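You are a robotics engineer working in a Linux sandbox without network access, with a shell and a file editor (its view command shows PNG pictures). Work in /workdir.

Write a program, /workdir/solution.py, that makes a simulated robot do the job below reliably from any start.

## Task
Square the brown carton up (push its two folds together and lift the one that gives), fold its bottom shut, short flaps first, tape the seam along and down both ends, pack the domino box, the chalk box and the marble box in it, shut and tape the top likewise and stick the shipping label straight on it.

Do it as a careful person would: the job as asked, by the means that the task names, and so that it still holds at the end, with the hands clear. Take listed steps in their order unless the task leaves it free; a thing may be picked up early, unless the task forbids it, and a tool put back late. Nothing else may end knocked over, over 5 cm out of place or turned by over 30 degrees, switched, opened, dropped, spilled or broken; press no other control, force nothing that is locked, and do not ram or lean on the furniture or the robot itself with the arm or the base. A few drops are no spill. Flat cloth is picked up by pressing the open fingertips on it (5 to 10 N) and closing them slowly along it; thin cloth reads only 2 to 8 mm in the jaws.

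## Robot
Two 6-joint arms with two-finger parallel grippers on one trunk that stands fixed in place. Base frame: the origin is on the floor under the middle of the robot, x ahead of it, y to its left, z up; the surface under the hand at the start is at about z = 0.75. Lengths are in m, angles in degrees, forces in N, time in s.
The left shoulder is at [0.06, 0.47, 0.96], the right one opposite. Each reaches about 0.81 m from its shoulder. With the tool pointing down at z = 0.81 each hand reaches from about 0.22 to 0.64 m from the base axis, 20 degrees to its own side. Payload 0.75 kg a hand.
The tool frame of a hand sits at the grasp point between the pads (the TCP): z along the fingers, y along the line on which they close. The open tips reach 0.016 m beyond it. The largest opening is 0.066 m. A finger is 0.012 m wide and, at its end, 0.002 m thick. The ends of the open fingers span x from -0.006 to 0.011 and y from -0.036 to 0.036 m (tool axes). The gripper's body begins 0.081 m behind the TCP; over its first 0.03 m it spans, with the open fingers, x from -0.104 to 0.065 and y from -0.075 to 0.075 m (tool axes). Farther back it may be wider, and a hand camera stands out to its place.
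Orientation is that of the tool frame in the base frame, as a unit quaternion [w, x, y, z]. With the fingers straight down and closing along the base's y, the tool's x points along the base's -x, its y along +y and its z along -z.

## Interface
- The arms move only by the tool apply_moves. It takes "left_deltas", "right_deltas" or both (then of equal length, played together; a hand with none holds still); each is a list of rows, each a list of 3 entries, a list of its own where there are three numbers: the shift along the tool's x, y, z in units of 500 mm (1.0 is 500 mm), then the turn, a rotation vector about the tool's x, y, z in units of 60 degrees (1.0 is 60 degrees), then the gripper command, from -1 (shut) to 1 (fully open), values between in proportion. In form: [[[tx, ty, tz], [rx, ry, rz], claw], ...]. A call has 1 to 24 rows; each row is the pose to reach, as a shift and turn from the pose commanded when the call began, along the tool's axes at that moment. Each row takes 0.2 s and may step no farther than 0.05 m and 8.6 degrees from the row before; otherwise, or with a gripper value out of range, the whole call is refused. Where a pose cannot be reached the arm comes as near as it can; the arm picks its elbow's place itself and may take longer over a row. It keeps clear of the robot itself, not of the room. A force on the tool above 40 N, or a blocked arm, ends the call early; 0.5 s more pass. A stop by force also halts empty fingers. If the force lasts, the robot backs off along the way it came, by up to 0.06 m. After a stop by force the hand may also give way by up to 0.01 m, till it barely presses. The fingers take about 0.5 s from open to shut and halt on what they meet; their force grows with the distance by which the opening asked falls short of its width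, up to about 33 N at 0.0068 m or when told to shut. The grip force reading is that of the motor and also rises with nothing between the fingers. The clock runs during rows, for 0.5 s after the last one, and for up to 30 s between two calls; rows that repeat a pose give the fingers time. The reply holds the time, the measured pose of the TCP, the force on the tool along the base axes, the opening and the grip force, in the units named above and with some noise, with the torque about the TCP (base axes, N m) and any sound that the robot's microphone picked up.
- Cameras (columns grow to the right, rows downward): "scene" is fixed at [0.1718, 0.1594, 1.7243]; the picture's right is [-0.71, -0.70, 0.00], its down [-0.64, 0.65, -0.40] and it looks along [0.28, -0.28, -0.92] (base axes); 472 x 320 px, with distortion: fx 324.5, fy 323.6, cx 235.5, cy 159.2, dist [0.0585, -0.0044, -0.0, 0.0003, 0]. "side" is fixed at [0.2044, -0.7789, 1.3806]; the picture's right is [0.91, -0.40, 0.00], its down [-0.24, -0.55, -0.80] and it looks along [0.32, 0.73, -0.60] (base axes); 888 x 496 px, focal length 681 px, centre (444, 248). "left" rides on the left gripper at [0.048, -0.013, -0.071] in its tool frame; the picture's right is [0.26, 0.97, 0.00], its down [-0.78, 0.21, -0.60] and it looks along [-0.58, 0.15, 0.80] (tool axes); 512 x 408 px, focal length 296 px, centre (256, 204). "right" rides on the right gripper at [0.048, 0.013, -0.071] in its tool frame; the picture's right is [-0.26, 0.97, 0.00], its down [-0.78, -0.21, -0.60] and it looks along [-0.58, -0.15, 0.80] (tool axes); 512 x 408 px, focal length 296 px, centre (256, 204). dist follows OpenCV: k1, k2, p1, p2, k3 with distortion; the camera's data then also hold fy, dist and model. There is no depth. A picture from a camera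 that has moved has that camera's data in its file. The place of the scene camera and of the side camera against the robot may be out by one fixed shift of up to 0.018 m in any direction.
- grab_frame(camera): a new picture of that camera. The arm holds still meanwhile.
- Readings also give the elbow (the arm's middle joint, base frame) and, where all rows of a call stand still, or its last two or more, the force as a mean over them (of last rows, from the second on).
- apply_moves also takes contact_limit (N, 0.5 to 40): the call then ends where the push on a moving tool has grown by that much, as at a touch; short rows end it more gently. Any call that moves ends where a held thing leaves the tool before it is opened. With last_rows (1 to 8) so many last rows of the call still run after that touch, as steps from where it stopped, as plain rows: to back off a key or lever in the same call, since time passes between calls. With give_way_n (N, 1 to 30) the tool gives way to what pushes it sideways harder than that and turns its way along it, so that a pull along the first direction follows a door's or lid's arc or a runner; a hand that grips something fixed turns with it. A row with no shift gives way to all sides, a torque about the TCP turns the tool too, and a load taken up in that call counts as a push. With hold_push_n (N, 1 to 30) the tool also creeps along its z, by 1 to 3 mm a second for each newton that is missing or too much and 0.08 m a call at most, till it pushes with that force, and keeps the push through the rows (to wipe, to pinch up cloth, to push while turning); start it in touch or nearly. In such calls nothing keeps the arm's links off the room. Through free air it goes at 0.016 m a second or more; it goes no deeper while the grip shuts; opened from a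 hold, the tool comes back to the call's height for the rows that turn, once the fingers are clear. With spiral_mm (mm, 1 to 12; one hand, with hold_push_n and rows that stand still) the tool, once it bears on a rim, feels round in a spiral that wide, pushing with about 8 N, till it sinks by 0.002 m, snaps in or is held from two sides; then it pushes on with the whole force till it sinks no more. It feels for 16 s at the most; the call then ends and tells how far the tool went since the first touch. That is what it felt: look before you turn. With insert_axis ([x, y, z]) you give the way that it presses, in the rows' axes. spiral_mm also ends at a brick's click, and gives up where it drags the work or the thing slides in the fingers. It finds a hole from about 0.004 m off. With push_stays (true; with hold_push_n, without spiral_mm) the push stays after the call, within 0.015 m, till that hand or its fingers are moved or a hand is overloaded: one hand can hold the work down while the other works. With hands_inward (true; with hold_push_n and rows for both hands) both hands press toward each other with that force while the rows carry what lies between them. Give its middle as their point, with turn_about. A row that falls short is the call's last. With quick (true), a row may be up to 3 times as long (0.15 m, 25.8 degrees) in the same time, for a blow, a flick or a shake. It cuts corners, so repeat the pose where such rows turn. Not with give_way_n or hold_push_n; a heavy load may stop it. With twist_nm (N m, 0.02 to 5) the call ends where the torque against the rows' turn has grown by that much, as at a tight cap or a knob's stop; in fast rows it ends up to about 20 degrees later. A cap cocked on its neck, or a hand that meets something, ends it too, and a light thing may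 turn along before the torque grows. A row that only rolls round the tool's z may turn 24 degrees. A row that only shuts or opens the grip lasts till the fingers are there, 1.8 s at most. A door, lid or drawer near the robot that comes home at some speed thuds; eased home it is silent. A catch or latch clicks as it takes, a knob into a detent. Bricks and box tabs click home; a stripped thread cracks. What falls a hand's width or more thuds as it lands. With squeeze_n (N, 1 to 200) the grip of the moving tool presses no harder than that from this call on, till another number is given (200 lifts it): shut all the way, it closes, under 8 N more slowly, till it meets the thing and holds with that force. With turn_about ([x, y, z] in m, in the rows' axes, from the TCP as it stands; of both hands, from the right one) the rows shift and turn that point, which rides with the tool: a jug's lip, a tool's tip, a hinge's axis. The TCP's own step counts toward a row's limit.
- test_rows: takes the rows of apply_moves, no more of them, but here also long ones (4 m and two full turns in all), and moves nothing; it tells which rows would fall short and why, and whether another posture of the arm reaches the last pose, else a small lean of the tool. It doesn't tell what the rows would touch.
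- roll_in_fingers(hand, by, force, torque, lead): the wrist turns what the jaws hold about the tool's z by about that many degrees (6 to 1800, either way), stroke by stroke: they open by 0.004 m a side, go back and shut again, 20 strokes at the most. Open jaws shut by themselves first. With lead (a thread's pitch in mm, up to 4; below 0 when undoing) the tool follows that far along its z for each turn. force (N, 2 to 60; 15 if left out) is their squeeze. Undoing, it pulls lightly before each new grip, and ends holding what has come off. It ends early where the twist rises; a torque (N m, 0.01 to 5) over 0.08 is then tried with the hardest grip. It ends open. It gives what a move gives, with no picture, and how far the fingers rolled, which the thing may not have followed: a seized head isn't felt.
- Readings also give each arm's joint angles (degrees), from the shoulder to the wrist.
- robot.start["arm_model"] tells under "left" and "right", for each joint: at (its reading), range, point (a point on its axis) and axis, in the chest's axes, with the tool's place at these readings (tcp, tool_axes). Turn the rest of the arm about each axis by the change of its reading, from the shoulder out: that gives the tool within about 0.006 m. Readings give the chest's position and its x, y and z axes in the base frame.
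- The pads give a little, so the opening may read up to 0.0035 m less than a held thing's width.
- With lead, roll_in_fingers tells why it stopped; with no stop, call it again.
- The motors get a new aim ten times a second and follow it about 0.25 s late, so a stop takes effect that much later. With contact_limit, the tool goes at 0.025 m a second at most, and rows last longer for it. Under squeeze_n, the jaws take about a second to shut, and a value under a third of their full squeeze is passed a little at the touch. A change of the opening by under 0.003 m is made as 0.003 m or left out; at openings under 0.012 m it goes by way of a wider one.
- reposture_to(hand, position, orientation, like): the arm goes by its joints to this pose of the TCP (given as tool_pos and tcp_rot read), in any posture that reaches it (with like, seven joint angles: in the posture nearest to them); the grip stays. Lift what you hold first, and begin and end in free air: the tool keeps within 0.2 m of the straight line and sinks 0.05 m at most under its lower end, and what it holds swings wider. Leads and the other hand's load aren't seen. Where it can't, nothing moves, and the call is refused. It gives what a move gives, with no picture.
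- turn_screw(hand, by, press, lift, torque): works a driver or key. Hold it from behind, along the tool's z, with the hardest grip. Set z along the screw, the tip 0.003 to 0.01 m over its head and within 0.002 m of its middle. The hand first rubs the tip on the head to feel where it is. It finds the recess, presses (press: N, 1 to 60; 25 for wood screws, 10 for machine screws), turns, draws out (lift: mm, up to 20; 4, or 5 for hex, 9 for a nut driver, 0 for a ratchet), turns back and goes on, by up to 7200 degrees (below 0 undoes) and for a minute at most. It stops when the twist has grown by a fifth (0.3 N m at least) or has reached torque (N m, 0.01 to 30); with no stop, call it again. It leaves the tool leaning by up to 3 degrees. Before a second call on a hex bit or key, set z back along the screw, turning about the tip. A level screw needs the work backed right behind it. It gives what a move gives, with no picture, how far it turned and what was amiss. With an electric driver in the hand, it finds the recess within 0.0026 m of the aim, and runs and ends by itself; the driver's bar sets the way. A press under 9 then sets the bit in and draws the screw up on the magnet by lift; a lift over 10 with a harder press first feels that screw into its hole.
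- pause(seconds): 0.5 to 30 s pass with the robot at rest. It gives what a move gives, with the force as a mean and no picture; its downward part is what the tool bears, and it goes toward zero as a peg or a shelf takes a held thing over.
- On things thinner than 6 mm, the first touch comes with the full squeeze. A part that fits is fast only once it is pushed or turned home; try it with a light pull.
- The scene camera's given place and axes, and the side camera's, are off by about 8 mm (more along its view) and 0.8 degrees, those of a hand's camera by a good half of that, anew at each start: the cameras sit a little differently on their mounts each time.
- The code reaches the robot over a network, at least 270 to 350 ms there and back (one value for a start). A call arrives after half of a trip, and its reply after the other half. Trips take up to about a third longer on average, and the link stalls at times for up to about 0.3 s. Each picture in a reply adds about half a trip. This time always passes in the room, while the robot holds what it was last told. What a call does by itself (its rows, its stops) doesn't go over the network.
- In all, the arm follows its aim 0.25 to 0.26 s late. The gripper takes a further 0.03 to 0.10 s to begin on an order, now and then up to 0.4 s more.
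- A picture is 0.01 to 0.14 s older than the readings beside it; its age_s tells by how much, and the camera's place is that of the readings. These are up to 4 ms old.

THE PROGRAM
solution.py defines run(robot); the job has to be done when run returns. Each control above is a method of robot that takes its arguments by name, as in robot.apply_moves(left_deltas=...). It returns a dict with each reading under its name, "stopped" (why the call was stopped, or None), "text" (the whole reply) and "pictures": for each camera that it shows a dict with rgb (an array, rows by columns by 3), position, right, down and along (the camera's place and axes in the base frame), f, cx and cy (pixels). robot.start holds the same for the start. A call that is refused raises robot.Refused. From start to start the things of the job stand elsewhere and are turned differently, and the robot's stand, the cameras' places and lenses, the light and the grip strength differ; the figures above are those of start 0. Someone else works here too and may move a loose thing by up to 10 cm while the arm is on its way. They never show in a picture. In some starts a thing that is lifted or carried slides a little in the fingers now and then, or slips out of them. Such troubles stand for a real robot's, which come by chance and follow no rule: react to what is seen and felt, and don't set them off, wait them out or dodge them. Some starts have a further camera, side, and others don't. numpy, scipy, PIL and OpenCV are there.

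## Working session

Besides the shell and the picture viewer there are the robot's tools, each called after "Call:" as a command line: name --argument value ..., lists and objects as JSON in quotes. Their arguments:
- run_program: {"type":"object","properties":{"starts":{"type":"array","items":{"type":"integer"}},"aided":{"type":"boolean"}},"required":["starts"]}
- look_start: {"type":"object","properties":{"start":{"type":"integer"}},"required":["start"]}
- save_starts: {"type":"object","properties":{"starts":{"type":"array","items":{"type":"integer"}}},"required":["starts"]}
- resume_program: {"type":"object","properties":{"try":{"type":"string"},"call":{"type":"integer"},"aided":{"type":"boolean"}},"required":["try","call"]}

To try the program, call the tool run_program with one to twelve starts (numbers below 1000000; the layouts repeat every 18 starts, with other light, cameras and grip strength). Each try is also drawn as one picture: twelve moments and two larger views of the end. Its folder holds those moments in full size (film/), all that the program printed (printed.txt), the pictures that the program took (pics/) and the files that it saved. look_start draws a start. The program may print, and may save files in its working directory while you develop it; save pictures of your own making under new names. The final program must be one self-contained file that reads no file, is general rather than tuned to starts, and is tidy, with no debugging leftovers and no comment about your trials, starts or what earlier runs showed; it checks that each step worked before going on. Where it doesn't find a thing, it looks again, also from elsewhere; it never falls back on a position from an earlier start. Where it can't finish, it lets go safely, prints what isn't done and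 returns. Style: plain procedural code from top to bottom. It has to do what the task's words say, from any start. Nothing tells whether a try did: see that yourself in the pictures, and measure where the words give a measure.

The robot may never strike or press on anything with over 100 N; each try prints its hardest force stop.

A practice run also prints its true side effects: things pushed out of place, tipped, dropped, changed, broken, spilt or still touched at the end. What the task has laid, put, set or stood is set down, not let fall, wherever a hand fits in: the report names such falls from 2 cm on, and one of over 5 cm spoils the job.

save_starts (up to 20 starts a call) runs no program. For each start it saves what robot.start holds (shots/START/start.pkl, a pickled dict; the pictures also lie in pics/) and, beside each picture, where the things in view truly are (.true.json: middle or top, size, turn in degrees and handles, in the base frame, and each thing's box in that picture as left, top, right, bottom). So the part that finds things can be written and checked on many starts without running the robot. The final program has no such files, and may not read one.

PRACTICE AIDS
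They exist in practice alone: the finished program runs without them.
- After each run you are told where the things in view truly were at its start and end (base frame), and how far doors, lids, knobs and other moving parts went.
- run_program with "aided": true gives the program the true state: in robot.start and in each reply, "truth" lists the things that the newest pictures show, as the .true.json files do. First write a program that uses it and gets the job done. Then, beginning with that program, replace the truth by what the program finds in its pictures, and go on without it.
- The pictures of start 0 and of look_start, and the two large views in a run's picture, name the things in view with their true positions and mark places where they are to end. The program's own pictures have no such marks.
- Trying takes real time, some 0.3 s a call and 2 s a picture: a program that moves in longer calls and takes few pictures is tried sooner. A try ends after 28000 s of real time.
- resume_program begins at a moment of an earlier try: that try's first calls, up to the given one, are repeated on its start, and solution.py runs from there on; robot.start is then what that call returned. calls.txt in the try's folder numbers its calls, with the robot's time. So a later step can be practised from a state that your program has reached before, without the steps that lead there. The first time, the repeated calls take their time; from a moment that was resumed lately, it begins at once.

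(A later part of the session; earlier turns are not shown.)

```bash
cd /workdir && cat src/b_calib.py src/c_room.py
```

```text
# ---------------------------------------------------------------- cameras and their calibration

SURVEY = {
    'left': [[67, 0, 110, -21, 75, 52], [67, -5, 112, -21, 53, 111], [38, 30, 58, 7, 93, 89],
             [0, 19, 117, 78, 80, 24], [33, 6, 128, 97, 45, 23], [-9, 8, 131, 79, 69, -12],
             [38, 29, 65, 18, 89, -50], [18, 15, 82, 14, 88, -94], [72, 0, 109, -34, 90, -26]],
    'right': [[39, 21, 68, 5, 102, 79], [56, 8, 102, -24, 70, 96], [53, -16, 121, 26, 43, 61],
              [72, 6, 117, -42, 93, 9], [71, 8, 119, -56, 70, -5], [24, 19, 83, 14, 80, -82],
              [37, 34, 45, 3, 115, -58], [-2, 26, 107, 72, 85, -4], [-19, -6, 133, 56, 65, 3]]}


def begin(robot):
    S.update(robot=robot, read=robot.start, table=0.75)
    for hand in HANDS:
        p, R = read_pose(hand)
        shot = robot.start['pictures'][hand]
        Rc = Rotation.from_matrix(np.column_stack([shot['right'], shot['down'], shot['along']])).as_matrix()
        S[hand] = dict(offset=np.zeros(6), friction=np.ones(6), grip=1.0,
                       mount=(R.T @ (shot['position'] - p), R.T @ Rc))
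    for hand in HANDS:
        empty(hand)
        sync(hand)


def camera_pose(hand, q, mount):
    p, R = forward(hand, q)
    return p + R @ mount[0], R @ mount[1]


def picture(hand):
    """A picture from a hand, with its camera's calibrated place."""
    shot = call('grab_frame', camera=hand)['pictures'][hand]
    p, R = camera_pose(hand, joints(hand), S[hand]['mount'])
    return dict(rgb=np.asarray(shot['rgb'], np.uint8), p=p, R=R, f=shot['f'], c=np.array([shot['cx'], shot['cy']]) - 0.5,
                hand=hand, q=read_joints(hand), tool=pose(hand), gap=gap(hand))


def project(shot, points):
    local = (np.asarray(points, float) - shot['p']) @ shot['R']
    return shot['c'] + shot['f'] * local[..., :2] / np.maximum(local[..., 2:], 1e-3)


def rays(shot, pixels):
    flat = (np.asarray(pixels, float) - shot['c']) / shot['f']
    return np.concatenate([flat, np.ones(flat.shape[:-1] + (1,))], -1) @ shot['R'].T


def on_level(shot, pixels, z):
    d = rays(shot, pixels)
    return shot['p'] + d * ((z - shot['p'][2]) / np.minimum(d[..., 2], -1e-3))[..., None]


def feature_tracks(shots):
    """Spots of texture seen in three or more pictures: picture index, spot index, pixel, first guess of the spots."""
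    sift = cv2.SIFT_create(2500, contrastThreshold=0.01)
    found = []
    for shot in shots:
        keys, words = sift.detectAndCompute(cv2.cvtColor(shot['rgb'], cv2.COLOR_RGB2GRAY), None)
        pixels = np.array([key.pt for key in keys]) - 0.25
        spots = on_level(shot, pixels, 0.76)
        keep = (spots[:, 0] > 0.15) & (spots[:, 0] < 1.0) & (np.abs(spots[:, 1]) < 0.7)
        found.append((pixels[keep], words[keep], spots[keep]))
    group = {}
    for i, (pa, wa, sa) in enumerate(found):
        for j, (pb, wb, sb) in enumerate(found[:i]):
            pairs = np.array([(m[0].queryIdx, m[0].trainIdx) for m in cv2.BFMatcher().knnMatch(wa, wb, k=2)
                              if len(m) == 2 and m[0].distance < 0.78 * m[1].distance], int).reshape(-1, 2)
            a, b = pairs.T
            pairs = pairs[(np.linalg.norm(sa[a] - sb[b], axis=1) < 0.13) & (np.linalg.norm(pa[a] - pb[b], axis=1) > 4)]
            if len(pairs) < 12:
                continue
            _, good = cv2.findEssentialMat((pa[pairs[:, 0]] - shots[i]['c']) / shots[i]['f'],
                                           (pb[pairs[:, 1]] - shots[j]['c']) / shots[j]['f'],
                                           np.eye(3), cv2.RANSAC, 0.999, 1 / shots[i]['f'])
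            if good is not None and (good > 0).sum() >= 12:
                for a, b in pairs[good.ravel() > 0]:
                    joined = group.get((i, a), {(i, a)}) | group.get((j, b), {(j, b)})
                    group.update({member: joined for member in joined})
    tracks = sorted({tuple(sorted(t)) for t in group.values() if len(t) >= 3 and len({i for i, _ in t}) == len(t)})
    if len(tracks) < 60:
        raise Failed('too little texture on the table to calibrate the arms')
    return (np.array([i for t in tracks for i, _ in t]), np.array([n for n, t in enumerate(tracks) for _ in t]),
            np.array([found[i][0][k] for t in tracks for i, k in t]),
            np.array([np.median([found[i][2][k] for i, k in t], axis=0) for t in tracks]))


def corrected(hand, x):
    """Joint offsets and camera mount of one hand out of the vector of both hands' corrections."""
    x = x[:12] if hand == 'left' else x[12:]
    return x[:6], (S[hand]['mount'][0] + x[6:9] / 1000, S[hand]['mount'][1] @ turn(x[9:]))


def adjust(shots, tracks):
    """Bundle adjustment of the joint offsets, the camera mounts and the spots."""
    view, spot, pixels, first = tracks
    spread = np.array([2, 1, 1, 4, 2, 4, 5, 5, 5, 0.5, 0.5, 0.5] * 2)
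    centre, focal = np.array([s['c'] for s in shots])[view], np.array([s['f'] for s in shots])[view, None]

    def misses(x, spots):
        fixes = {hand: corrected(hand, x) for hand in HANDS}
        places = [camera_pose(s['hand'], s['q'] + fixes[s['hand']][0], fixes[s['hand']][1]) for s in shots]
        local = np.einsum('nij,ni->nj', np.array([R for _, R in places])[view],
                          spots[spot] - np.array([p for p, _ in places])[view])
        return centre + focal * local[:, :2] / local[:, 2:] - pixels

    x, spots = np.zeros(24), first.copy()
    for k in range(24):
        r = misses(x, spots)
        weight = 2 / np.sqrt(1 + (r ** 2).sum(1) / max(0.7, 30 * 0.75 ** k) ** 2)[:, None, None]
        Jx = np.stack([(misses(x + d, spots) - r) / 1e-4 for d in np.eye(24) * 1e-4], -1) * weight
        Js = np.stack([(misses(x, spots + d) - r) / 1e-6 for d in np.eye(3) * 1e-6], -1) * weight
        hold = 1 / (0.03 if k < 6 else 0.2) ** 2
        D, B, g = np.tile(np.eye(3) * hold, (len(spots), 1, 1)), np.zeros((len(spots), 3, 24)), (spots - first) * hold
        np.add.at(D, spot, np.einsum('nki,nkj->nij', Js, Js))
        np.add.at(B, spot, np.einsum('nki,nkj->nij', Js, Jx))
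        np.add.at(g, spot, np.einsum('nki,nk->ni', Js, r * weight[..., 0]))
        D = np.linalg.inv(D)
        A = np.einsum('nki,nkj->ij', Jx, Jx) + np.diag(spread ** -2) - np.einsum('nki,nkj->ij', B, D @ B)
        step = -np.linalg.solve(A, np.einsum('nki,nk->i', Jx, r * weight[..., 0]) + x / spread ** 2
                                - np.einsum('nki,nk->i', D @ B, g))
        x = x + step
        spots = spots - np.einsum('nij,nj->ni', D, g + B @ step)
    error = np.linalg.norm(misses(x, spots), axis=1)
    sure = (np.bincount(spot, error) / np.bincount(spot) < 0.8) & (np.sqrt(D[:, 2, 2]) < 0.002)
    return x, spots[sure], float(np.median(error))


def calibrate():
    """Look at the table from many sides and work out the true joint angles and camera places."""
    shots, lags = [], {hand: [] for hand in HANDS}
    for k in range(len(SURVEY['left'])):
        swing_joints({hand: (np.array(SURVEY[hand][k], float), 1.0) for hand in HANDS})
        call('pause', seconds=0.5)
        for hand in HANDS:
            arm = S[hand]
            lags[hand].append((trailing(hand, arm['aim'], arm['way']) - trailing(hand, arm['aim'], 0 * arm['way']),
                               arm['aim'] - joints(hand)))
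            shots.append(picture(hand))
    x, spots, error = adjust(shots, feature_tracks(shots))
    for hand in HANDS:
        arm = S[hand]
        given, short = np.moveaxis(np.array(lags[hand]), 1, 0)
        arm['friction'] = 1 + (given * short).sum(0) / ((given ** 2).sum(0) + 0.4)
        arm['offset'], arm['mount'] = corrected(hand, x)
        arm['aim'] = arm['aim'] + arm['offset']
    for shot in shots:
        q = shot['q'] + S[shot['hand']]['offset']
        shot['p'], shot['R'] = camera_pose(shot['hand'], q, S[shot['hand']]['mount'])
        shot['tool'] = forward(shot['hand'], q)
    S.update(survey=shots, spots=spots, error=error, lags=lags, x=x)


# ---------------------------------------------------------------- room to move

def block(centre, size, R=np.eye(3)):
    return np.array(centre, float), R, np.array(size, float) / 2


def outline(low, high, spacing=0.022):
    """Points along the edges of a box."""
    lines = [np.linspace(a, b, int(abs(b - a) / spacing) + 2) for a, b in zip(low, high)]
    grid = np.stack(np.meshgrid(*lines, indexing='ij'), -1).reshape(-1, 3)
    return grid[((grid == np.array(low)) | (grid == np.array(high))).sum(1) >= 2]


TRUNK = {'trunk plate': block([-0.07, 0, 0.80], [0.5, 1.4, 0.06]), 'trunk pole': block([0, 0, 1.3], [0.07, 0.07, 1.0])}
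HOUSING = np.vstack([outline([-0.017, -0.075, -0.097], [0.017, 0.075, -0.078]),
                     outline([0.02, -0.03, -0.092], [0.068, 0.03, -0.068]),
                     outline([-0.104, -0.026, -0.14], [-0.035, 0.026, -0.09]),
                     outline([-0.035, -0.028, -0.24], [0.028, 0.028, -0.1], 0.035)])
FINGER = np.array([[x, y, z] for z, xs, ys in ((0.016, (-0.003, 0.008), (0.002,)), (-0.003, (-0.01, 0.013), (0, 0.01)),
                                                 (-0.022, (-0.018, 0.019), (0, 0.018)), (-0.04, (-0.025, 0.025), (0.005, 0.025)),
                                                 (-0.06, (-0.025, 0.025), (0.005, 0.03))) for x in xs for y in ys])


def gripper_points(width):
    finger = FINGER + [0, width / 2, 0]
    return np.vstack([finger, finger * [1, -1, 1], HOUSING])


def body(hand, q, grip, load=None):
    """Points on a hand, its forearm and what it holds, with a radius for each."""
    elbow, wrist, p, R = links(hand, q)
    points = gripper_points((grip + 1) * 0.033)
    points = p + (points if load is None else np.vstack([points, load])) @ R.T
    return np.vstack([points, np.linspace(wrist, elbow, 9)]), np.r_[np.zeros(len(points)), np.full(9, 0.045)]


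def distances(points, box):
    """Signed distances of points from a box."""
    d = np.abs((points - box[0]) @ box[1]) - box[2]
    return np.linalg.norm(np.maximum(d, 0), axis=-1) + np.minimum(d.max(-1), 0)


def clearances(solid, boxes):
    return {name: float((distances(solid[0], box) - solid[1]).min()) for name, box in boxes.items()}


def apart(a, b):
    return float((cdist(a[0], b[0]) - a[1][:, None] - b[1]).min())


def joint_way(hand, poses, first):
    """Joint angles along the poses, beginning in the posture nearest to `first`; None where there is no such way."""
    way, q = [], first
    for target in poses:
        q = inverse(hand, target[0], target[1], near=q, margin=4)
        if q is None or (way and np.abs(q - way[-1]).max() > 110):
            return None
        way.append(q)
    return np.array(way)


def ease(way):
    """Degrees that a way keeps from the joints' ends and from a straight wrist or elbow."""
    return float(min((way - LIMITS[:, 0]).min(), (LIMITS[:, 1] - way).min(), np.abs(way[:, 4]).min() - 12,
                     way[:, 2].min() - 25))


def postures(hand, poses):
    """The ways along the poses with the wrist bent either way, the easier one first."""
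    ways = [joint_way(hand, poses, np.array([0, 0, 0, 0, bend, 0])) for bend in (900, -900)]
    return sorted((way for way in ways if way is not None and abs(np.sign(way[:, 4]).sum()) == len(way)), key=ease, reverse=True)
```

```bash
cd /workdir && for e in e14 e15 e23 e29 e30; do echo "## $e"; cat dev/$e.py; done
```

```text
## e14
ramp=lambda t,a,b: float(np.clip((t-a)/(b-a),0,1))
EDGE={'left':A(-0.003,0,TIP),'right':A(0.008,0,TIP)}
def run(robot):
    resume(robot,'013_start1','down'); DBG['quiet']=True
    O=A(0.362,-0.008,0.75); u=Y; g=claw(0.03)
    def tip(h,du,z,lean):
        R=axes_zx(-Z*cosd(lean)+SIDE[h]*u*sind(lean),u); return (*placed(O+u*du+Z*z,R,EDGE[h]),g)
    edges=lambda: np.array([pose(h)[0]+pose(h)[1]@EDGE[h]-O for h in HANDS])
    span=lambda: norm(edges()[0]-edges()[1])
    move(left=(aim('left')[0]+Z*0.05,aim('left')[1]),right=(aim('right')[0]+Z*0.05,aim('right')[1]))
    swing(left=tip('left',0.124,0.05,12),right=tip('right',-0.272,0.05,12))
    move(left=tip('left',0.124,0.012,12),right=tip('right',-0.272,0.012,12))
    move(left=tip('left',0.124,-0.004,12),right=tip('right',-0.272,-0.005,12),step=0.006,hold=1)
    z0=edges()[:,2]-0.0023; print('floor',z0); z0[1]-=0.006; want=A(0.0038,0.0092); z=z0+want
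    for k in range(2):
        move(left=tip('left',0.12-0.003*k,z[0],12),right=tip('right',-0.269+0.003*k,z[1],12),step=0.004,hold=1); e=edges()[:,2]-z0-want; z=z-0.7*e; print(e)
    dz=z-want
    move(left=tip('left',0.108,z[0],12),right=tip('right',-0.258,z[1],12),step=0.004,hold=1); print(edges()[:,2]-z0); show('touch')
    move(left=tip('left',0.108,z[0],12),right=tip('right',-0.255,z[1]+0.012,12),step=0.004,hold=1); print(span()); show('lift'); carton()
    move(left=tip('left',0.106,z[0]+0.001,12),right=tip('right',-0.245,z[1]+0.016,12),step=0.004,hold=2); print(span()); show('squeeze'); carton()
    move(left=tip('left',0.106,z[0]+0.001,12),right=tip('right',-0.245,z[1]+0.034,12),step=0.004,hold=2); print(span()); show('up'); carton()
    if ctruth()[2]<3: return
    def both(t):
        s=0.15*(1-cosd(min(t,82)))
        L=tip('left',0.11-s-0.003+0.004*ramp(t,40,70),dz[0]+0.003+0.005*ramp(t,45,65),12+35*ramp(t,45,88))
        return L,tip('right',-0.11-s-0.15*cosd(t)+0.009-0.005*ramp(t,70,110),z0[1]+0.0045+0.15*sind(t)-0.005*ramp(t,50,85),12-12*ramp(t,40,90))
    for a0,a1,d in((17,47,5),(50,70,4),(73,88,3)):
        P=[both(t) for t in range(a0,a1+1,d)]; follow(left=[p[0] for p in P],right=[p[1] for p in P]); show(a1); carton()
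    mark('a88'); picture('right')
    p,R=aim('left'); move(left=(p+u*0.03+Z*0.01,R),step=0.01); carton(); move(left=(p+u*0.12+Z*0.2,R)); show('free','r'); carton()
    for a0,a1 in((92,112),(116,132)):
        follow(right=[both(t)[1] for t in range(a0,a1+1,4)]); show(a1,'r'); carton()
    side(); mark('a132')
    follow(right=[(both(t)[1][0]+Z*0.02*ramp(-t,-132,-105),both(t)[1][1]) for t in range(128,100,-4)]); show('back','r'); carton()
    shift('right',Z*0.05); carton(); call('pause',seconds=10); carton(); side(); mark('square')
## e15
ramp=lambda t,a,b: float(np.clip((t-a)/(b-a),0,1))
EDGE={'left':A(-0.003,0,TIP),'right':A(0.008,0,TIP)}
def run(robot):
    resume(robot,'025_start1','a132'); DBG['quiet']=True
    O=A(0.362,-0.008,0.75); u=Y; g=claw(0.03); s=0.107
    def tip(t,dz=0,du=0):
        R=axes_zx(-Z,u); return (*placed(O+u*(-0.11-s-0.15*cosd(t)+0.002+du)+Z*(-0.0036+0.0035+0.15*sind(t)+0.001+dz),R,EDGE['right']),g)
    def back(t0):
        follow(right=[tip(t,0.012*ramp(-t,-t0,-t0+30),-0.012*ramp(-t,-t0+20,-t0+50)) for t in range(t0,68,-5)],hold=3); carton('rest')
    def bend(t1,wait):
        t=int(ctruth()[2]); move(right=tip(t,0.004,-0.008),step=0.01); move(right=tip(t,0.0,-0.002),step=0.005)
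        follow(right=[tip(x,-0.004*ramp(x,t,t+15)) for x in np.linspace(t,t1,14)],hold=1); carton('bent'); show('','r')
        if wait: call('pause',seconds=wait)
    call('pause',seconds=8); carton('held'); back(132)
    bend(140,0); back(140)
    bend(140,8); back(140)
    bend(148,0); back(148)
    shift('right',Z*0.05); call('pause',seconds=20); carton(); side(); mark('square')
## e23
def run(robot):
    resume(robot,'027_start1','square'); DBG['quiet']=False; C,K=cframe(); h='right'
    z=(K[:,2]*cosd(25)+K[:,0]*sind(25))*cosd(8)-Z*sind(8); R=axes_zy(z,-Z); p=C+K@A(0,.0765,-.1075)
    rel=A(0,.0765,-.1075),K.T@axes_zy(z*A(1,1,0),-Z)
    u=heading(148-180); K1=np.column_stack([u,np.cross(-Z,u),-Z]); C1=A(.40,-.14,.75+.1255)
    path=[(c+k@rel[0],k@rel[1]) for c,k in turned_path(C,K,C1,K1,n=20)]
    goto(h,(p-z*0.05+Z*0.06,R,claw(0.04)),*path)
    move(right=(p-z*0.05,R)); move(right=(p,R),step=0.015,hold=1); set_grip(h,-1,hold=4); follow(right=path)
    move(right=(C1+K1@rel[0]-Z*0.001,K1@rel[1]),step=0.008,hold=1)
    set_grip(h,claw(0.03)); shift(h,Z*0.08); carton(); mark('stand'); expect(C1,-u); C,t,w=seam()
    RR=axes_zx(w*sind(40)-Z*cosd(40)-t*0.1,t); s=-np.sign(RR[2,1])
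    def right(phi,g=0.066):
        return (*placed(on_flap(C-t*0.112+Z*0.047,-t,phi,0.055,0.002+0.009*max(0,cosd(phi)))+w*0.060,RR,(0.0025,s*(g/2+0.001),TIP)),claw(g))
    RL=axes_zx(-t*cosd(46)-Z*sind(46),-Z)
    def left(phi):
        return (*placed(on_flap(C+t*0.112+Z*0.047,t,phi,0.055-0.011*ramp(phi,30,90),0.002)-w*0.005,RL,(0.007,0,TIP)),-1.0)
    RA=axes_zx(turn(-Z*35)@(-t*cosd(50)-Z*sind(50)),-Z); sa=-np.sign(RA[:,1]@w)
    def flapA(phi,r=0.06): return (*placed(on_flap(C+w*0.0765+Z*0.0505,w,phi,r,0.002)+t*0.085,RA,(0.007,sa*0.035,TIP)),1.0)
    goto('right',raised(right(-15),Z*0.04-t*0.01),right(90)); goto('left',raised(left(-15),Z*0.05+t*0.02),left(90),flapA(40),flapA(90))
    P=lambda phi: dict(left=left(phi),right=right(phi))
    move(**P(-15),step=0.02); show('ready'); qs(); side()
    arcs(P,-15,50,5,hold=1); show('50'); carton()
    arcs(P,50,97,5,hold=1); show('97'); carton(); side()
    follow(right=[right(97,g) for g in np.linspace(0.066,0.014,9)],hold=2); show('closed'); carton(); side(); mark('trapped')
    shift('left',-RL[:,2]*0.08+Z*0.02); carton()
    move(left=raised(flapA(25),Z*0.05+t*0.06))
    move(left=raised(flapA(25),Z*0.02+w*0.01))
    move(left=flapA(40),step=0.008,hold=1); show('takeover'); carton(); qs(); side()
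    p,R=aim('right'); move(right=(p-R[:,2]*0.09,R,claw(0.02)),step=0.015); carton()
    arcs(lambda phi: dict(left=flapA(phi)),40,92,5,hold=1); show('A'); carton(); side(); mark('A')
    RB=axes_zx(w*cosd(50)-Z*sind(50),t)
    def flapB(phi): return (*placed(on_flap(C-w*0.0765+Z*0.0505,-w,phi,0.055,0.003)-t*0.05,RB,(0.002,0,TIP)),-1.0)
    move(right=raised(flapB(-20),Z*0.07))
    move(right=flapB(-15),step=0.02)
    arcs(lambda phi: dict(right=flapB(phi)),-15,93,5,hold=1); show('B'); carton(); side()
    shift('left',-w*0.043,step=0.005,hold=1); shift('left',-Z*0.003,hold=1); show('over'); carton()
    shift('right',Z*0.1-w*0.08); carton(); side(); qs(); mark('shut')
    G=A(0.358,-0.389,0.785); a=heading(10); b=np.cross(Z,a); DBG['load']=None
    P=G+a*GA-b*0.017-Z*0.004; R=axes_zx(-Z,-a)
    R1=gunR(-55,t); N=ROLLER+A(0,0,0.029); N0=P+R@N; path=[placed(N0+Z*0.012*np.sqrt(1-Rk[2,2]**2),Rk,N) for _,Rk in between((P,R),(P,R1),18)]
    over=placed(C-t*0.15+Z*0.11,gunR(5,t),ROLLER)
    goto('right',(P+Z*0.15,R,1.0),*path,*between(path[-1],over,5)); move(right=(P,R),step=0.02); set_grip('right',-1,hold=4); gun(); DBG['load']=GUNPTS
    follow(right=path); gun()
    shift('right',Z*0.22)
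    move(right=over); show('over'); gun(); side(); mark('gun')
## e29
def edge_press(hinge,out,back,phi):
    pitch=90-13*ramp(phi,35,55)-25*ramp(phi,76,92); s=0.022-0.040*ramp(phi,48,76)
    R=axes_zx(-back*sind(pitch)-Z*cosd(pitch),-Z)
    at=on_flap(hinge,out,max(phi,0),0.075+min(s,0),0.002)+out*0.075*sind(max(-phi,0))+Z*0.005*ramp(-phi,0,15)
    push=(-Z*4.2-out*1.5*(1-ramp(phi,35,60)))*ramp(phi,-5,22)
    return (*placed(at,R,(0.008+0.3*max(s,0),0,TIP-max(s,0))),-1.0,push)
def run(robot):
    resume(robot,'036_start1','stand'); C,t,w=seam()
    def shortpush(out,phi): return -(out*cosd(phi)+Z*sind(phi))*3*ramp(phi,0,30)
    def right(phi):
        R=axes_zy(leaning(t,w,-8-12*ramp(phi,20,90),-15),t)
        return (*placed(on_flap(C-t*0.112+Z*0.047,-t,phi,0.056,0.002)+w*0.018,R,(0.0025,-0.033,TIP)),1.0,shortpush(-t,phi))
    RL=axes_zx(leaning(t,w,46,0),-Z)
    def left(phi):
        return (*placed(on_flap(C+t*0.112+Z*0.047,t,phi,0.056-0.016*ramp(phi,50,100),0.002)+w*0.018,RL,(0.007,0,TIP)),-1.0,shortpush(t,phi))
    RH=axes_zy(leaning(t,w,-20,-15),t)
    def both(u,up,dw=0,F=0): return (*placed(C+t*u+w*(0.010+dw)+Z*(0.049+up),RH,(0.0025,0.034,TIP)),1.0,-Z*F)
    flapA=lambda phi: edge_press(C+w*0.0765+Z*0.0505+t*0.075,w,unit(w+t*0.5),phi)
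    flapB=lambda phi: edge_press(C-w*0.0765+Z*0.0505-t*0.02,-w,unit(-w-t*0.4),phi)
    goto('right',raised(right(-15),Z*0.04),right(90),both(0.047,0)); goto('left',raised(left(-15),Z*0.05+t*0.02),left(90))
    P=lambda phi: dict(left=left(phi),right=right(phi))
    move(**P(-15),step=0.02)
    arcs(P,-15,50,5,hold=1); carton()
    if abs(ctruth()[2]-90)>6: return
    arcs(P,50,100,4,hold=1); show('100'); carton()
    move(right=both(0.030,0.004,0.004,3),step=0.005)
    move(right=both(0.047,-0.013,0,5.5),step=0.005,hold=1); show('both','r'); carton()
    move(left=raised(left(100),Z*0.09+t*0.07))
    goto('left',raised(flapA(-20),Z*0.04+w*0.01),*[flapA(k) for k in range(0,91,10)]); move(left=flapA(-20),step=0.015); carton(); mark('held')
    if min(flaps().get('lbo',90),flaps().get('rbo',90))<88: return
    arcs(lambda phi: dict(left=flapA(phi)),-20,28,4,hold=1); show('A28','l'); carton()
    arcs(lambda phi: dict(left=flapA(phi)),28,50,4,hold=1); show('A50'); carton(); side()
    if flaps().get('fbo',50)<38: return
    move(right=both(0.04,0.05,-0.008),step=0.01); move(right=both(0.03,0.13,-0.04)); carton()
    arcs(lambda phi: dict(left=flapA(phi)),50,75,4,hold=1); show('A75','l'); carton()
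    arcs(lambda phi: dict(left=flapA(phi)),75,90,3); shift('left',0*Z,-Z*9,hold=1); show('A','l'); carton(); mark('A')
    if flaps().get('fbo',90)<84: return
    C,t,w=seam()
    goto('right',raised(flapB(-20),Z*0.05-w*0.01),*[flapB(k) for k in range(0,91,10)]); move(right=flapB(-20),step=0.015)
    arcs(lambda phi: dict(right=flapB(phi)),-20,50,4,hold=1); show('B50','r'); carton()
    arcs(lambda phi: dict(right=flapB(phi)),50,90,4); shift('right',0*Z,-Z*6,hold=1); show('B'); carton(); side(); mark('B')
## e30
def edge_press(hinge,out,back,phi,pitch,s):
    R=axes_zx(-back*sind(pitch)-Z*cosd(pitch),-Z)
    at=on_flap(hinge,out,max(phi,0),0.075,0.002)+out*0.075*sind(max(-phi,0))+Z*0.005*ramp(-phi,0,15)
    push=(-Z*5-out*1.5*(1-ramp(phi,45,70)))*ramp(phi,-5,22)
    return (*placed(at,R,(0.008+0.3*s,0,TIP-s)),-1.0,push)
def run(robot):
    resume(robot,'043_start1','held'); C,t,w=seam()
    RH=axes_zy(leaning(t,w,-20,-15),t)
    def both(u,up,dw=0,F=0): return (*placed(C+t*u+w*(0.010+dw)+Z*(0.049+up),RH,(0.0025,0.034,TIP)),1.0,-Z*F)
    flapA=lambda phi: edge_press(C+w*0.0765+Z*0.0505+t*0.085,w,unit(w+t*0.65),phi,90-14*ramp(phi,45,70),0.022)
    flapB=lambda phi: edge_press(C-w*0.0765+Z*0.0505+t*0.09,-w,unit(w+t*0.65),phi,57+14*ramp(phi,45,85),0.035)
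    move(left=flapA(-20),step=0.015)
    arcs(lambda phi: dict(left=flapA(phi)),-20,55,4,hold=1); show('A55'); carton()
    if flaps().get('fbo',50)<38: return
    move(right=both(0.04,0.05,-0.008),step=0.01); move(right=both(0.02,0.11,-0.01)); carton()
    arcs(lambda phi: dict(left=flapA(phi)),55,86,4,hold=1); show('A','l'); carton(); side()
    if flaps().get('fbo',90)<78: return
    C,t,w=seam()
    RV=axes_zy(leaning(t,w,-15,-10),t); onA=(*placed(C-t*0.07+w*0.035+Z*0.0523,RV,(0.0025,0,TIP)),-1.0)
    move(right=raised(onA,Z*0.09)); move(right=raised(onA,Z*0.008),step=0.02); move(right=(*onA,-Z*11),step=0.003,hold=1); show('onA','r'); carton(); mark('A')
    shift('left',Z*0.12)
    move(left=raised(flapB(-10),Z*0.03)); move(left=flapB(-10),step=0.01); qs()
    arcs(lambda phi: dict(left=flapB(phi)),-10,50,4,hold=1); show('B50','l'); carton()
    arcs(lambda phi: dict(left=flapB(phi)),50,90,4); shift('left',0*Z,-Z*10,hold=1); show('B'); carton(); side()
    shift('right',Z*0.12-w*0.05); show('alone','l'); carton(); side(); mark('B')
```

```bash
cd /workdir && for e in e35 e36 e37 e38 dry crop u; do echo "## $e"; cat dev/$e.py; done; ls runs/055_start1 runs/055_start1/pics runs/055_start1/film
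```

```text
## e35
def run(robot):
    resume(robot,'044_start1','B'); C,t,w=seam()
    G=A(0.358,-0.389,0.785); a=heading(10); b=np.cross(Z,a)
    P=G+a*GA-b*0.017-Z*0.006; R0=axes_zx(-Z,a); R=turn(a*11)@R0
    R1=gunR(-62,heading(155)); N=gpt(.1415,-.058,.029); N0=P+R0@N
    path=[placed(N0+Z*0.010*np.sqrt(1-Rk[2,2]**2),Rk,N) for _,Rk in between((P,R),(P,R1),18)]
    over=placed(C-t*0.15+Z*0.13,gunR(10,t),ROLLER)
    shift('right',Z*0.05)
    goto('right',(P-R[:,2]*0.09,R,claw(0.05)),(P,R),*path)
    move(right=(P,R),step=0.02,hold=1); gun('open'); set_grip('right',-1,hold=4); gun('shut'); picture('right'); call('pause',seconds=4); gun('wait'); picture('right')
    S['right'].update(load=GUNPTS,point=ROLLER)
    for k in(0,6,12): follow(right=path[k:k+6]); gun(k); picture('right')
    S['right'].update(weight=(Z*4.5,gpt(.027,0)))
    move(right=(path[-1][0]+Z*0.12,gunR(-75,heading(155)))); gun('lifted'); qs()
    swing_joints({'right':(A(-5,-12,112,90,35,120),-1.0)}); swing_joints({'right':(A(0,-12,105,90,20,-90),-1.0)}); gun('high')
    reposture('right',A(0,-12,105,-90,-20,90)); gun('flipped'); qs()
    swing(right=over); show('over'); gun(); where(); side(); qs(); picture('right'); mark('gun')
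    U,H=0.1135+0.012,0.0525+0.012
    def at(u,z,n,F=0*Z): return (*placed(C+t*u+Z*z,gunR(n,t),ROLLER),-1.0,F)
    if real(): return
    move(right=at(-U,0,15)); move(right=at(-U,H,15)); move(right=at(0,H,-30)); move(right=at(U,H,-60)); move(right=at(U,0,-64)); move(right=at(U,0,-30))
## e36
def run(robot):
    resume(robot,'044_start1','B'); C,t,w=seam(); DBG['n']=129
    S['right'].update(load=GUNPTS,point=ROLLER,weight=(Z*4.5,gpt(.027,0)),grip=-1.0)
    if real(): S['read']=robot.start; sync('right')
    else: S['right']['aim']=A(0,-12,105,90,20,-90)
    over=placed(C-t*0.15+Z*0.13,gunR(10,t),ROLLER)
    for q in((0,-12,102,0,16,0),(0,-12,102,0,-16,0),(0,-12,105,-85,-40,88)):
        print(swing_joints({'right':(A(*q),-1.0)})); qs(); gun()
    swing(right=over); show('over'); gun(); where(); side(); qs(); picture('right'); mark('gun')
## e37
def run(robot):
    resume(robot,'051_start1','gun'); C,t,w=seam()
    RO=roller_true() if real() else ROLLER; S['right']['point']=RO; print(RO)
    def at(u,z,n,F=0*Z): return (*placed(C+t*u+Z*z,gunR(n,t)@turn(Y*5),RO),-1.0,F)
    U,H=0.1135+0.012,0.0525+0.012
    move(right=at(-U-0.012,0.0,14),step=0.02,hold=1); where('near')
    move(right=at(-U,0.0,14,t*8),step=0.003,hold=2); where('press')
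    move(right=at(-U,H-0.012,14,t*8),step=0.006); where('up')
    move(right=at(-U+0.004,H+0.006,14,t*6),step=0.004); where('corner')
    move(right=at(-U+0.034,H+0.003,12),step=0.004); where('over')
    move(right=at(-U+0.034,H,8,-Z*7),step=0.004); where('press')
    move(right=at(-0.01,H,-22,-Z*8),step=0.008); where('mid'); carton()
    if real() and (gun_frame()[0]-C)@t<-0.03: return
    shift('left',Z*0.05+w*0.06+t*0.02); carton(); mark('mid')
    RL=axes_zx(leaning(t,w,10,48),-Z); onA=(*placed(C+t*0.0+w*0.060+Z*0.0523,RL,(0.007,0,TIP)),-1.0)
    goto('left',raised(onA,Z*0.04+w*0.03),onA); move(left=raised(onA,Z*0.005),step=0.02); move(left=(*onA,-Z*12),step=0.003,hold=1); show('onA','l'); carton()
    move(right=at(0.06,H,-45,-Z*9),step=0.008); where('60')
    move(right=at(U-0.012,H,-56,-Z*8),step=0.008,hold=1); where('end'); carton(); side(); mark('end')
    move(right=at(U,H-0.006,-56,-Z*4-t*2),step=0.004); where('corner')
    move(right=at(U,H-0.02,-56,-t*6),step=0.004); where('round')
    move(right=at(U,0.0,-56,-t*6),step=0.006,hold=1); where('down'); carton(); side(); scene(); mark('down')
    for n in(-48,-40,-32,-24):
        move(right=at(U,0.0,n,-t*5),step=0.006,hold=1); where('cut')
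    side()
    move(right=at(U+0.03,0.0,-30),step=0.006,hold=1); where('off'); carton(); side(); scene()
## e38
def run(robot):
    resume(robot,'053_start1','end'); C,t,w=seam()
    RO=roller_true() if real() else ROLLER; S['right']['point']=RO; print(RO)
    def at(u,z,n,F=0*Z): return (*placed(C+t*u+Z*z,gunR(n,t)@turn(Y*5),RO),-1.0,F)
    U,H=0.1135+0.012,0.0525+0.012
    move(right=at(U+0.008,H-0.004,-54),step=0.004); where('corner')
    move(right=at(U+0.006,H-0.026,-54),step=0.004); where('round')
    move(right=at(U,H-0.026,-54,-t*10),step=0.003); where('press')
    move(right=at(U,-0.008,-54,-t*10),step=0.006,hold=1); where('down'); carton(); side(); scene(); mark('down')
    for n in(-48,-42,-36,-30):
        move(right=at(U,-0.008,n,-t*9),step=0.006,hold=1); where('cut')
        cut=real() and 'snap' in S['read']['text']
        if cut: break
    side()
    move(right=at(U+0.03,0.0,-30),step=0.006,hold=1); where('off'); carton()
    if real() and not cut: return
    move(right=at(U+0.01,0.11,-25)); shift('left',Z*0.08+w*0.06+t*0.06); mark('cut')
    swing(left=(A(.36,.15,1.1),axes_zx(leaning(t,w,10,35),-Z)))
    for q in((0,-12,102,0,-16,0),(0,-12,102,0,16,0),(-10,-12,122,90,55,130)): swing_joints({'right':(A(*q),-1.0)})
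    scene(); side()
    G=A(0.358,-0.389,0.785); a=heading(10); b=np.cross(Z,a)
    P=G+a*(GA+0.004)-b*0.017-Z*0.003; R0=axes_zx(-Z,a); R=turn(a*11)@R0
    R1=gunR(-62,heading(155)); N=gpt(.1415,-.058,.029); N0=P+R0@N
    path=[placed(N0+Z*0.010*np.sqrt(1-Rk[2,2]**2),Rk,N) for _,Rk in between((P,R),(P,R1),18)]
    swing(right=(path[-1][0]+Z*0.10,gunR(-75,heading(155)))); move(right=path[-1],step=0.02); gun('down')
    S['right']['weight']=(0*Z,0*Z)
    follow(right=path[::-1]+[(P,R)],hold=1); gun('laid'); set_grip('right',claw(0.05),hold=3); gun('open'); empty('right')
    move(right=(P-R[:,2]*0.1,R)); mark('back')
    set_grip('left',1.0); goto('left',look_pose('left',C+t*0.2+Z*0.13+w*0.03,C+t*0.11+Z*0.02,Z)); picture('left')
    goto('right',look_pose('right',C-t*0.17+Z*0.14-w*0.08,C-t*0.11+Z*0.02,w)); picture('right')
## dry
# dry.py eN.py : runs an experiment on a kinematic mock; prints reach failures and smallest clearances per call
import sys,os,traceback,builtins
exec(open('/workdir/dev/u.py').read())
os.makedirs('/tmp/dry',exist_ok=True); os.chdir('/tmp/dry')
exec(open('/workdir/dev/dbg.py').read()); exec(open('/workdir/dev/'+sys.argv[1]).read())
def yawR(a): return turn(Z*a)
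def room1():
    n=turn(Y*30)
    return dict(TRUNK,table=block([.6,0,.70],[.86,2,.1]),stand=block(A(.59,-.167,.75)+n@A(.003,0,.15),[.006,.425,.3],n),
        feeder=block([.513,.226,.793],[.12,.118,.076],yawR(-95)),domino=block([.273,.247,.773],[.14,.05,.034],yawR(-98)),
        chalk=block([.361,.214,.77],[.09,.054,.028],yawR(-91)),marble=block([.375,.323,.778],[.055,.055,.045]),**({} if S['right']['load'] is not None else dict(gun=block([.37,-.41,.788],[.31,.125,.064],yawR(10)))))
def line():
    f=[x for x in traceback.extract_stack() if x.name=='run']; return f[-1].lineno if f else 0
def play(tracks,**o):
    worst={}; q5=99; lim=99
    for k in range(max(map(len,tracks.values()))):
        for h,tr in tracks.items(): S[h]['aim'],S[h]['grip'],S[h]['push']=tr[min(k,len(tr)-1)]
        B={h:body(h,S[h]['aim'],S[h]['grip'],S[h]['load']) for h in HANDS}
        for h in tracks:
            q=S[h]['aim']; q5=min(q5,abs(q[4])); lim=min(lim,(q-LIMITS[:,0]).min(),(LIMITS[:,1]-q).min())
            for n,d in clearances(B[h],room1()).items(): worst[h[0]+':'+n]=min(worst.get(h[0]+':'+n,9),d)
        worst['arms']=min(worst.get('arms',9),apart(*B.values()))
    bad=' '.join('%s=%.0f'%(k,v*1000) for k,v in worst.items() if v<0.025)+(' q5=%.0f'%q5 if q5<20 else '')+(' lim=%.0f'%lim if lim<8 else '')
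    if bad.strip() or '-v' in sys.argv: builtins.print('line',line(),bad,[np.round(S[h]['aim']).astype(int).tolist() for h in tracks])
    return True
def reposture(h,q):
    if q is None: raise Failed('reposture unreachable')
    q0=S[h]['aim']
    if S[h]['load'] is not None: play({h:[(q0+(q-q0)*f,S[h]['grip'],0*Z) for f in np.linspace(0,1,30)]})
    S[h]['aim']=q
def call(n,**k): return S['read']
def joints(h): return S[h]['aim']
where=scene=show=carton=side=mark=picture=qs=gun=lambda *a,**k:None
def expect(C,t): DBG['fake']=(C,t,np.cross(t,Z))
print=lambda *a,**k:None
try: run(None); builtins.print('ok')
except Failed as e: builtins.print('FAILED line',[x.lineno for x in traceback.extract_tb(e.__traceback__) if x.name=='run'],e)
## crop
# crop.py run cols x0 y0 x1 y1 scale [first last]: montage of side pictures
import sys,glob,cv2,numpy as np
r,cols,x0,y0,x1,y1=sys.argv[1],*map(int,sys.argv[2:7]); sc=float(sys.argv[7]); F=sorted(glob.glob(f'/workdir/runs/{r}/pics/*_side.png'))
if len(sys.argv)>8: F=F[int(sys.argv[8]):int(sys.argv[9])]
I=[cv2.putText(cv2.resize(cv2.imread(f)[y0:y1,x0:x1],None,fx=sc,fy=sc,interpolation=cv2.INTER_CUBIC),f[-12:-9],(3,14),0,.5,(0,255,255)) for f in F]
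while len(I)%cols: I.append(I[0]*0)
cv2.imwrite('/workdir/v/m.png',np.vstack([np.hstack(I[i:i+cols]) for i in range(0,len(I),cols)]))
## u
import os,sys
for f in sorted(os.listdir('/workdir/src')):
    if f.endswith('.py') and f[0]!='z': exec(open('/workdir/src/'+f).read())
import pickle,glob
np.set_printoptions(precision=4, suppress=True, linewidth=170)
def A(*v): return np.array(v,float)
def shots_of(run): return [pickle.load(open(f,'rb')) for f in sorted(glob.glob(f'/workdir/runs/{run}/shot_*.pkl'))]
def state(run,name):
    a,b=pickle.load(open(f'/workdir/runs/{run}/state_{name}.pkl','rb')); S.update(a); return b
def rect(s,O,a,b,na,nb,res):
    i,j=np.meshgrid(np.arange(na),np.arange(nb)); m=project(s,O+i[...,None]*res*a+j[...,None]*res*b).astype(np.float32)
    return cv2.remap(s['rgb'],m[...,0],m[...,1],cv2.INTER_CUBIC)
def save(ims,cols=None,name='a'):
    cols=cols or len(ims); H=max(i.shape[0] for i in ims); W=max(i.shape[1] for i in ims); M=np.zeros(((len(ims)+cols-1)//cols*H,cols*W,3),np.uint8)
    for k,i in enumerate(ims):
        if i.ndim==2: i=np.dstack([i]*3)
        M[k//cols*H:k//cols*H+i.shape[0],k%cols*W:k%cols*W+i.shape[1]]=i
    cv2.imwrite(f'/workdir/v/{name}.png',M[:,:,::-1])
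runs/055_start1:
calls.txt
film
film.png
log.pkl
pics
printed.txt
shot_180.pkl
shot_183.pkl
solution.py
state_back.pkl
state_cut.pkl
state_down.pkl

runs/055_start1/film:
00_283s.png
01_283s.png
02_293s.png
03_293s.png
04_312s.png
05_312s.png
06_322s.png
07_322s.png
08_339s.png
09_339s.png
10_345s.png
11_345s.png

runs/055_start1/pics:
198_side.json
198_side.png
203_side.json
203_side.png
204_scene.json
204_scene.png
208_side.json
208_side.png
218_scene.json
218_scene.png
219_side.json
219_side.png
229_left.json
229_left.png
232_right.json
232_right.png
```

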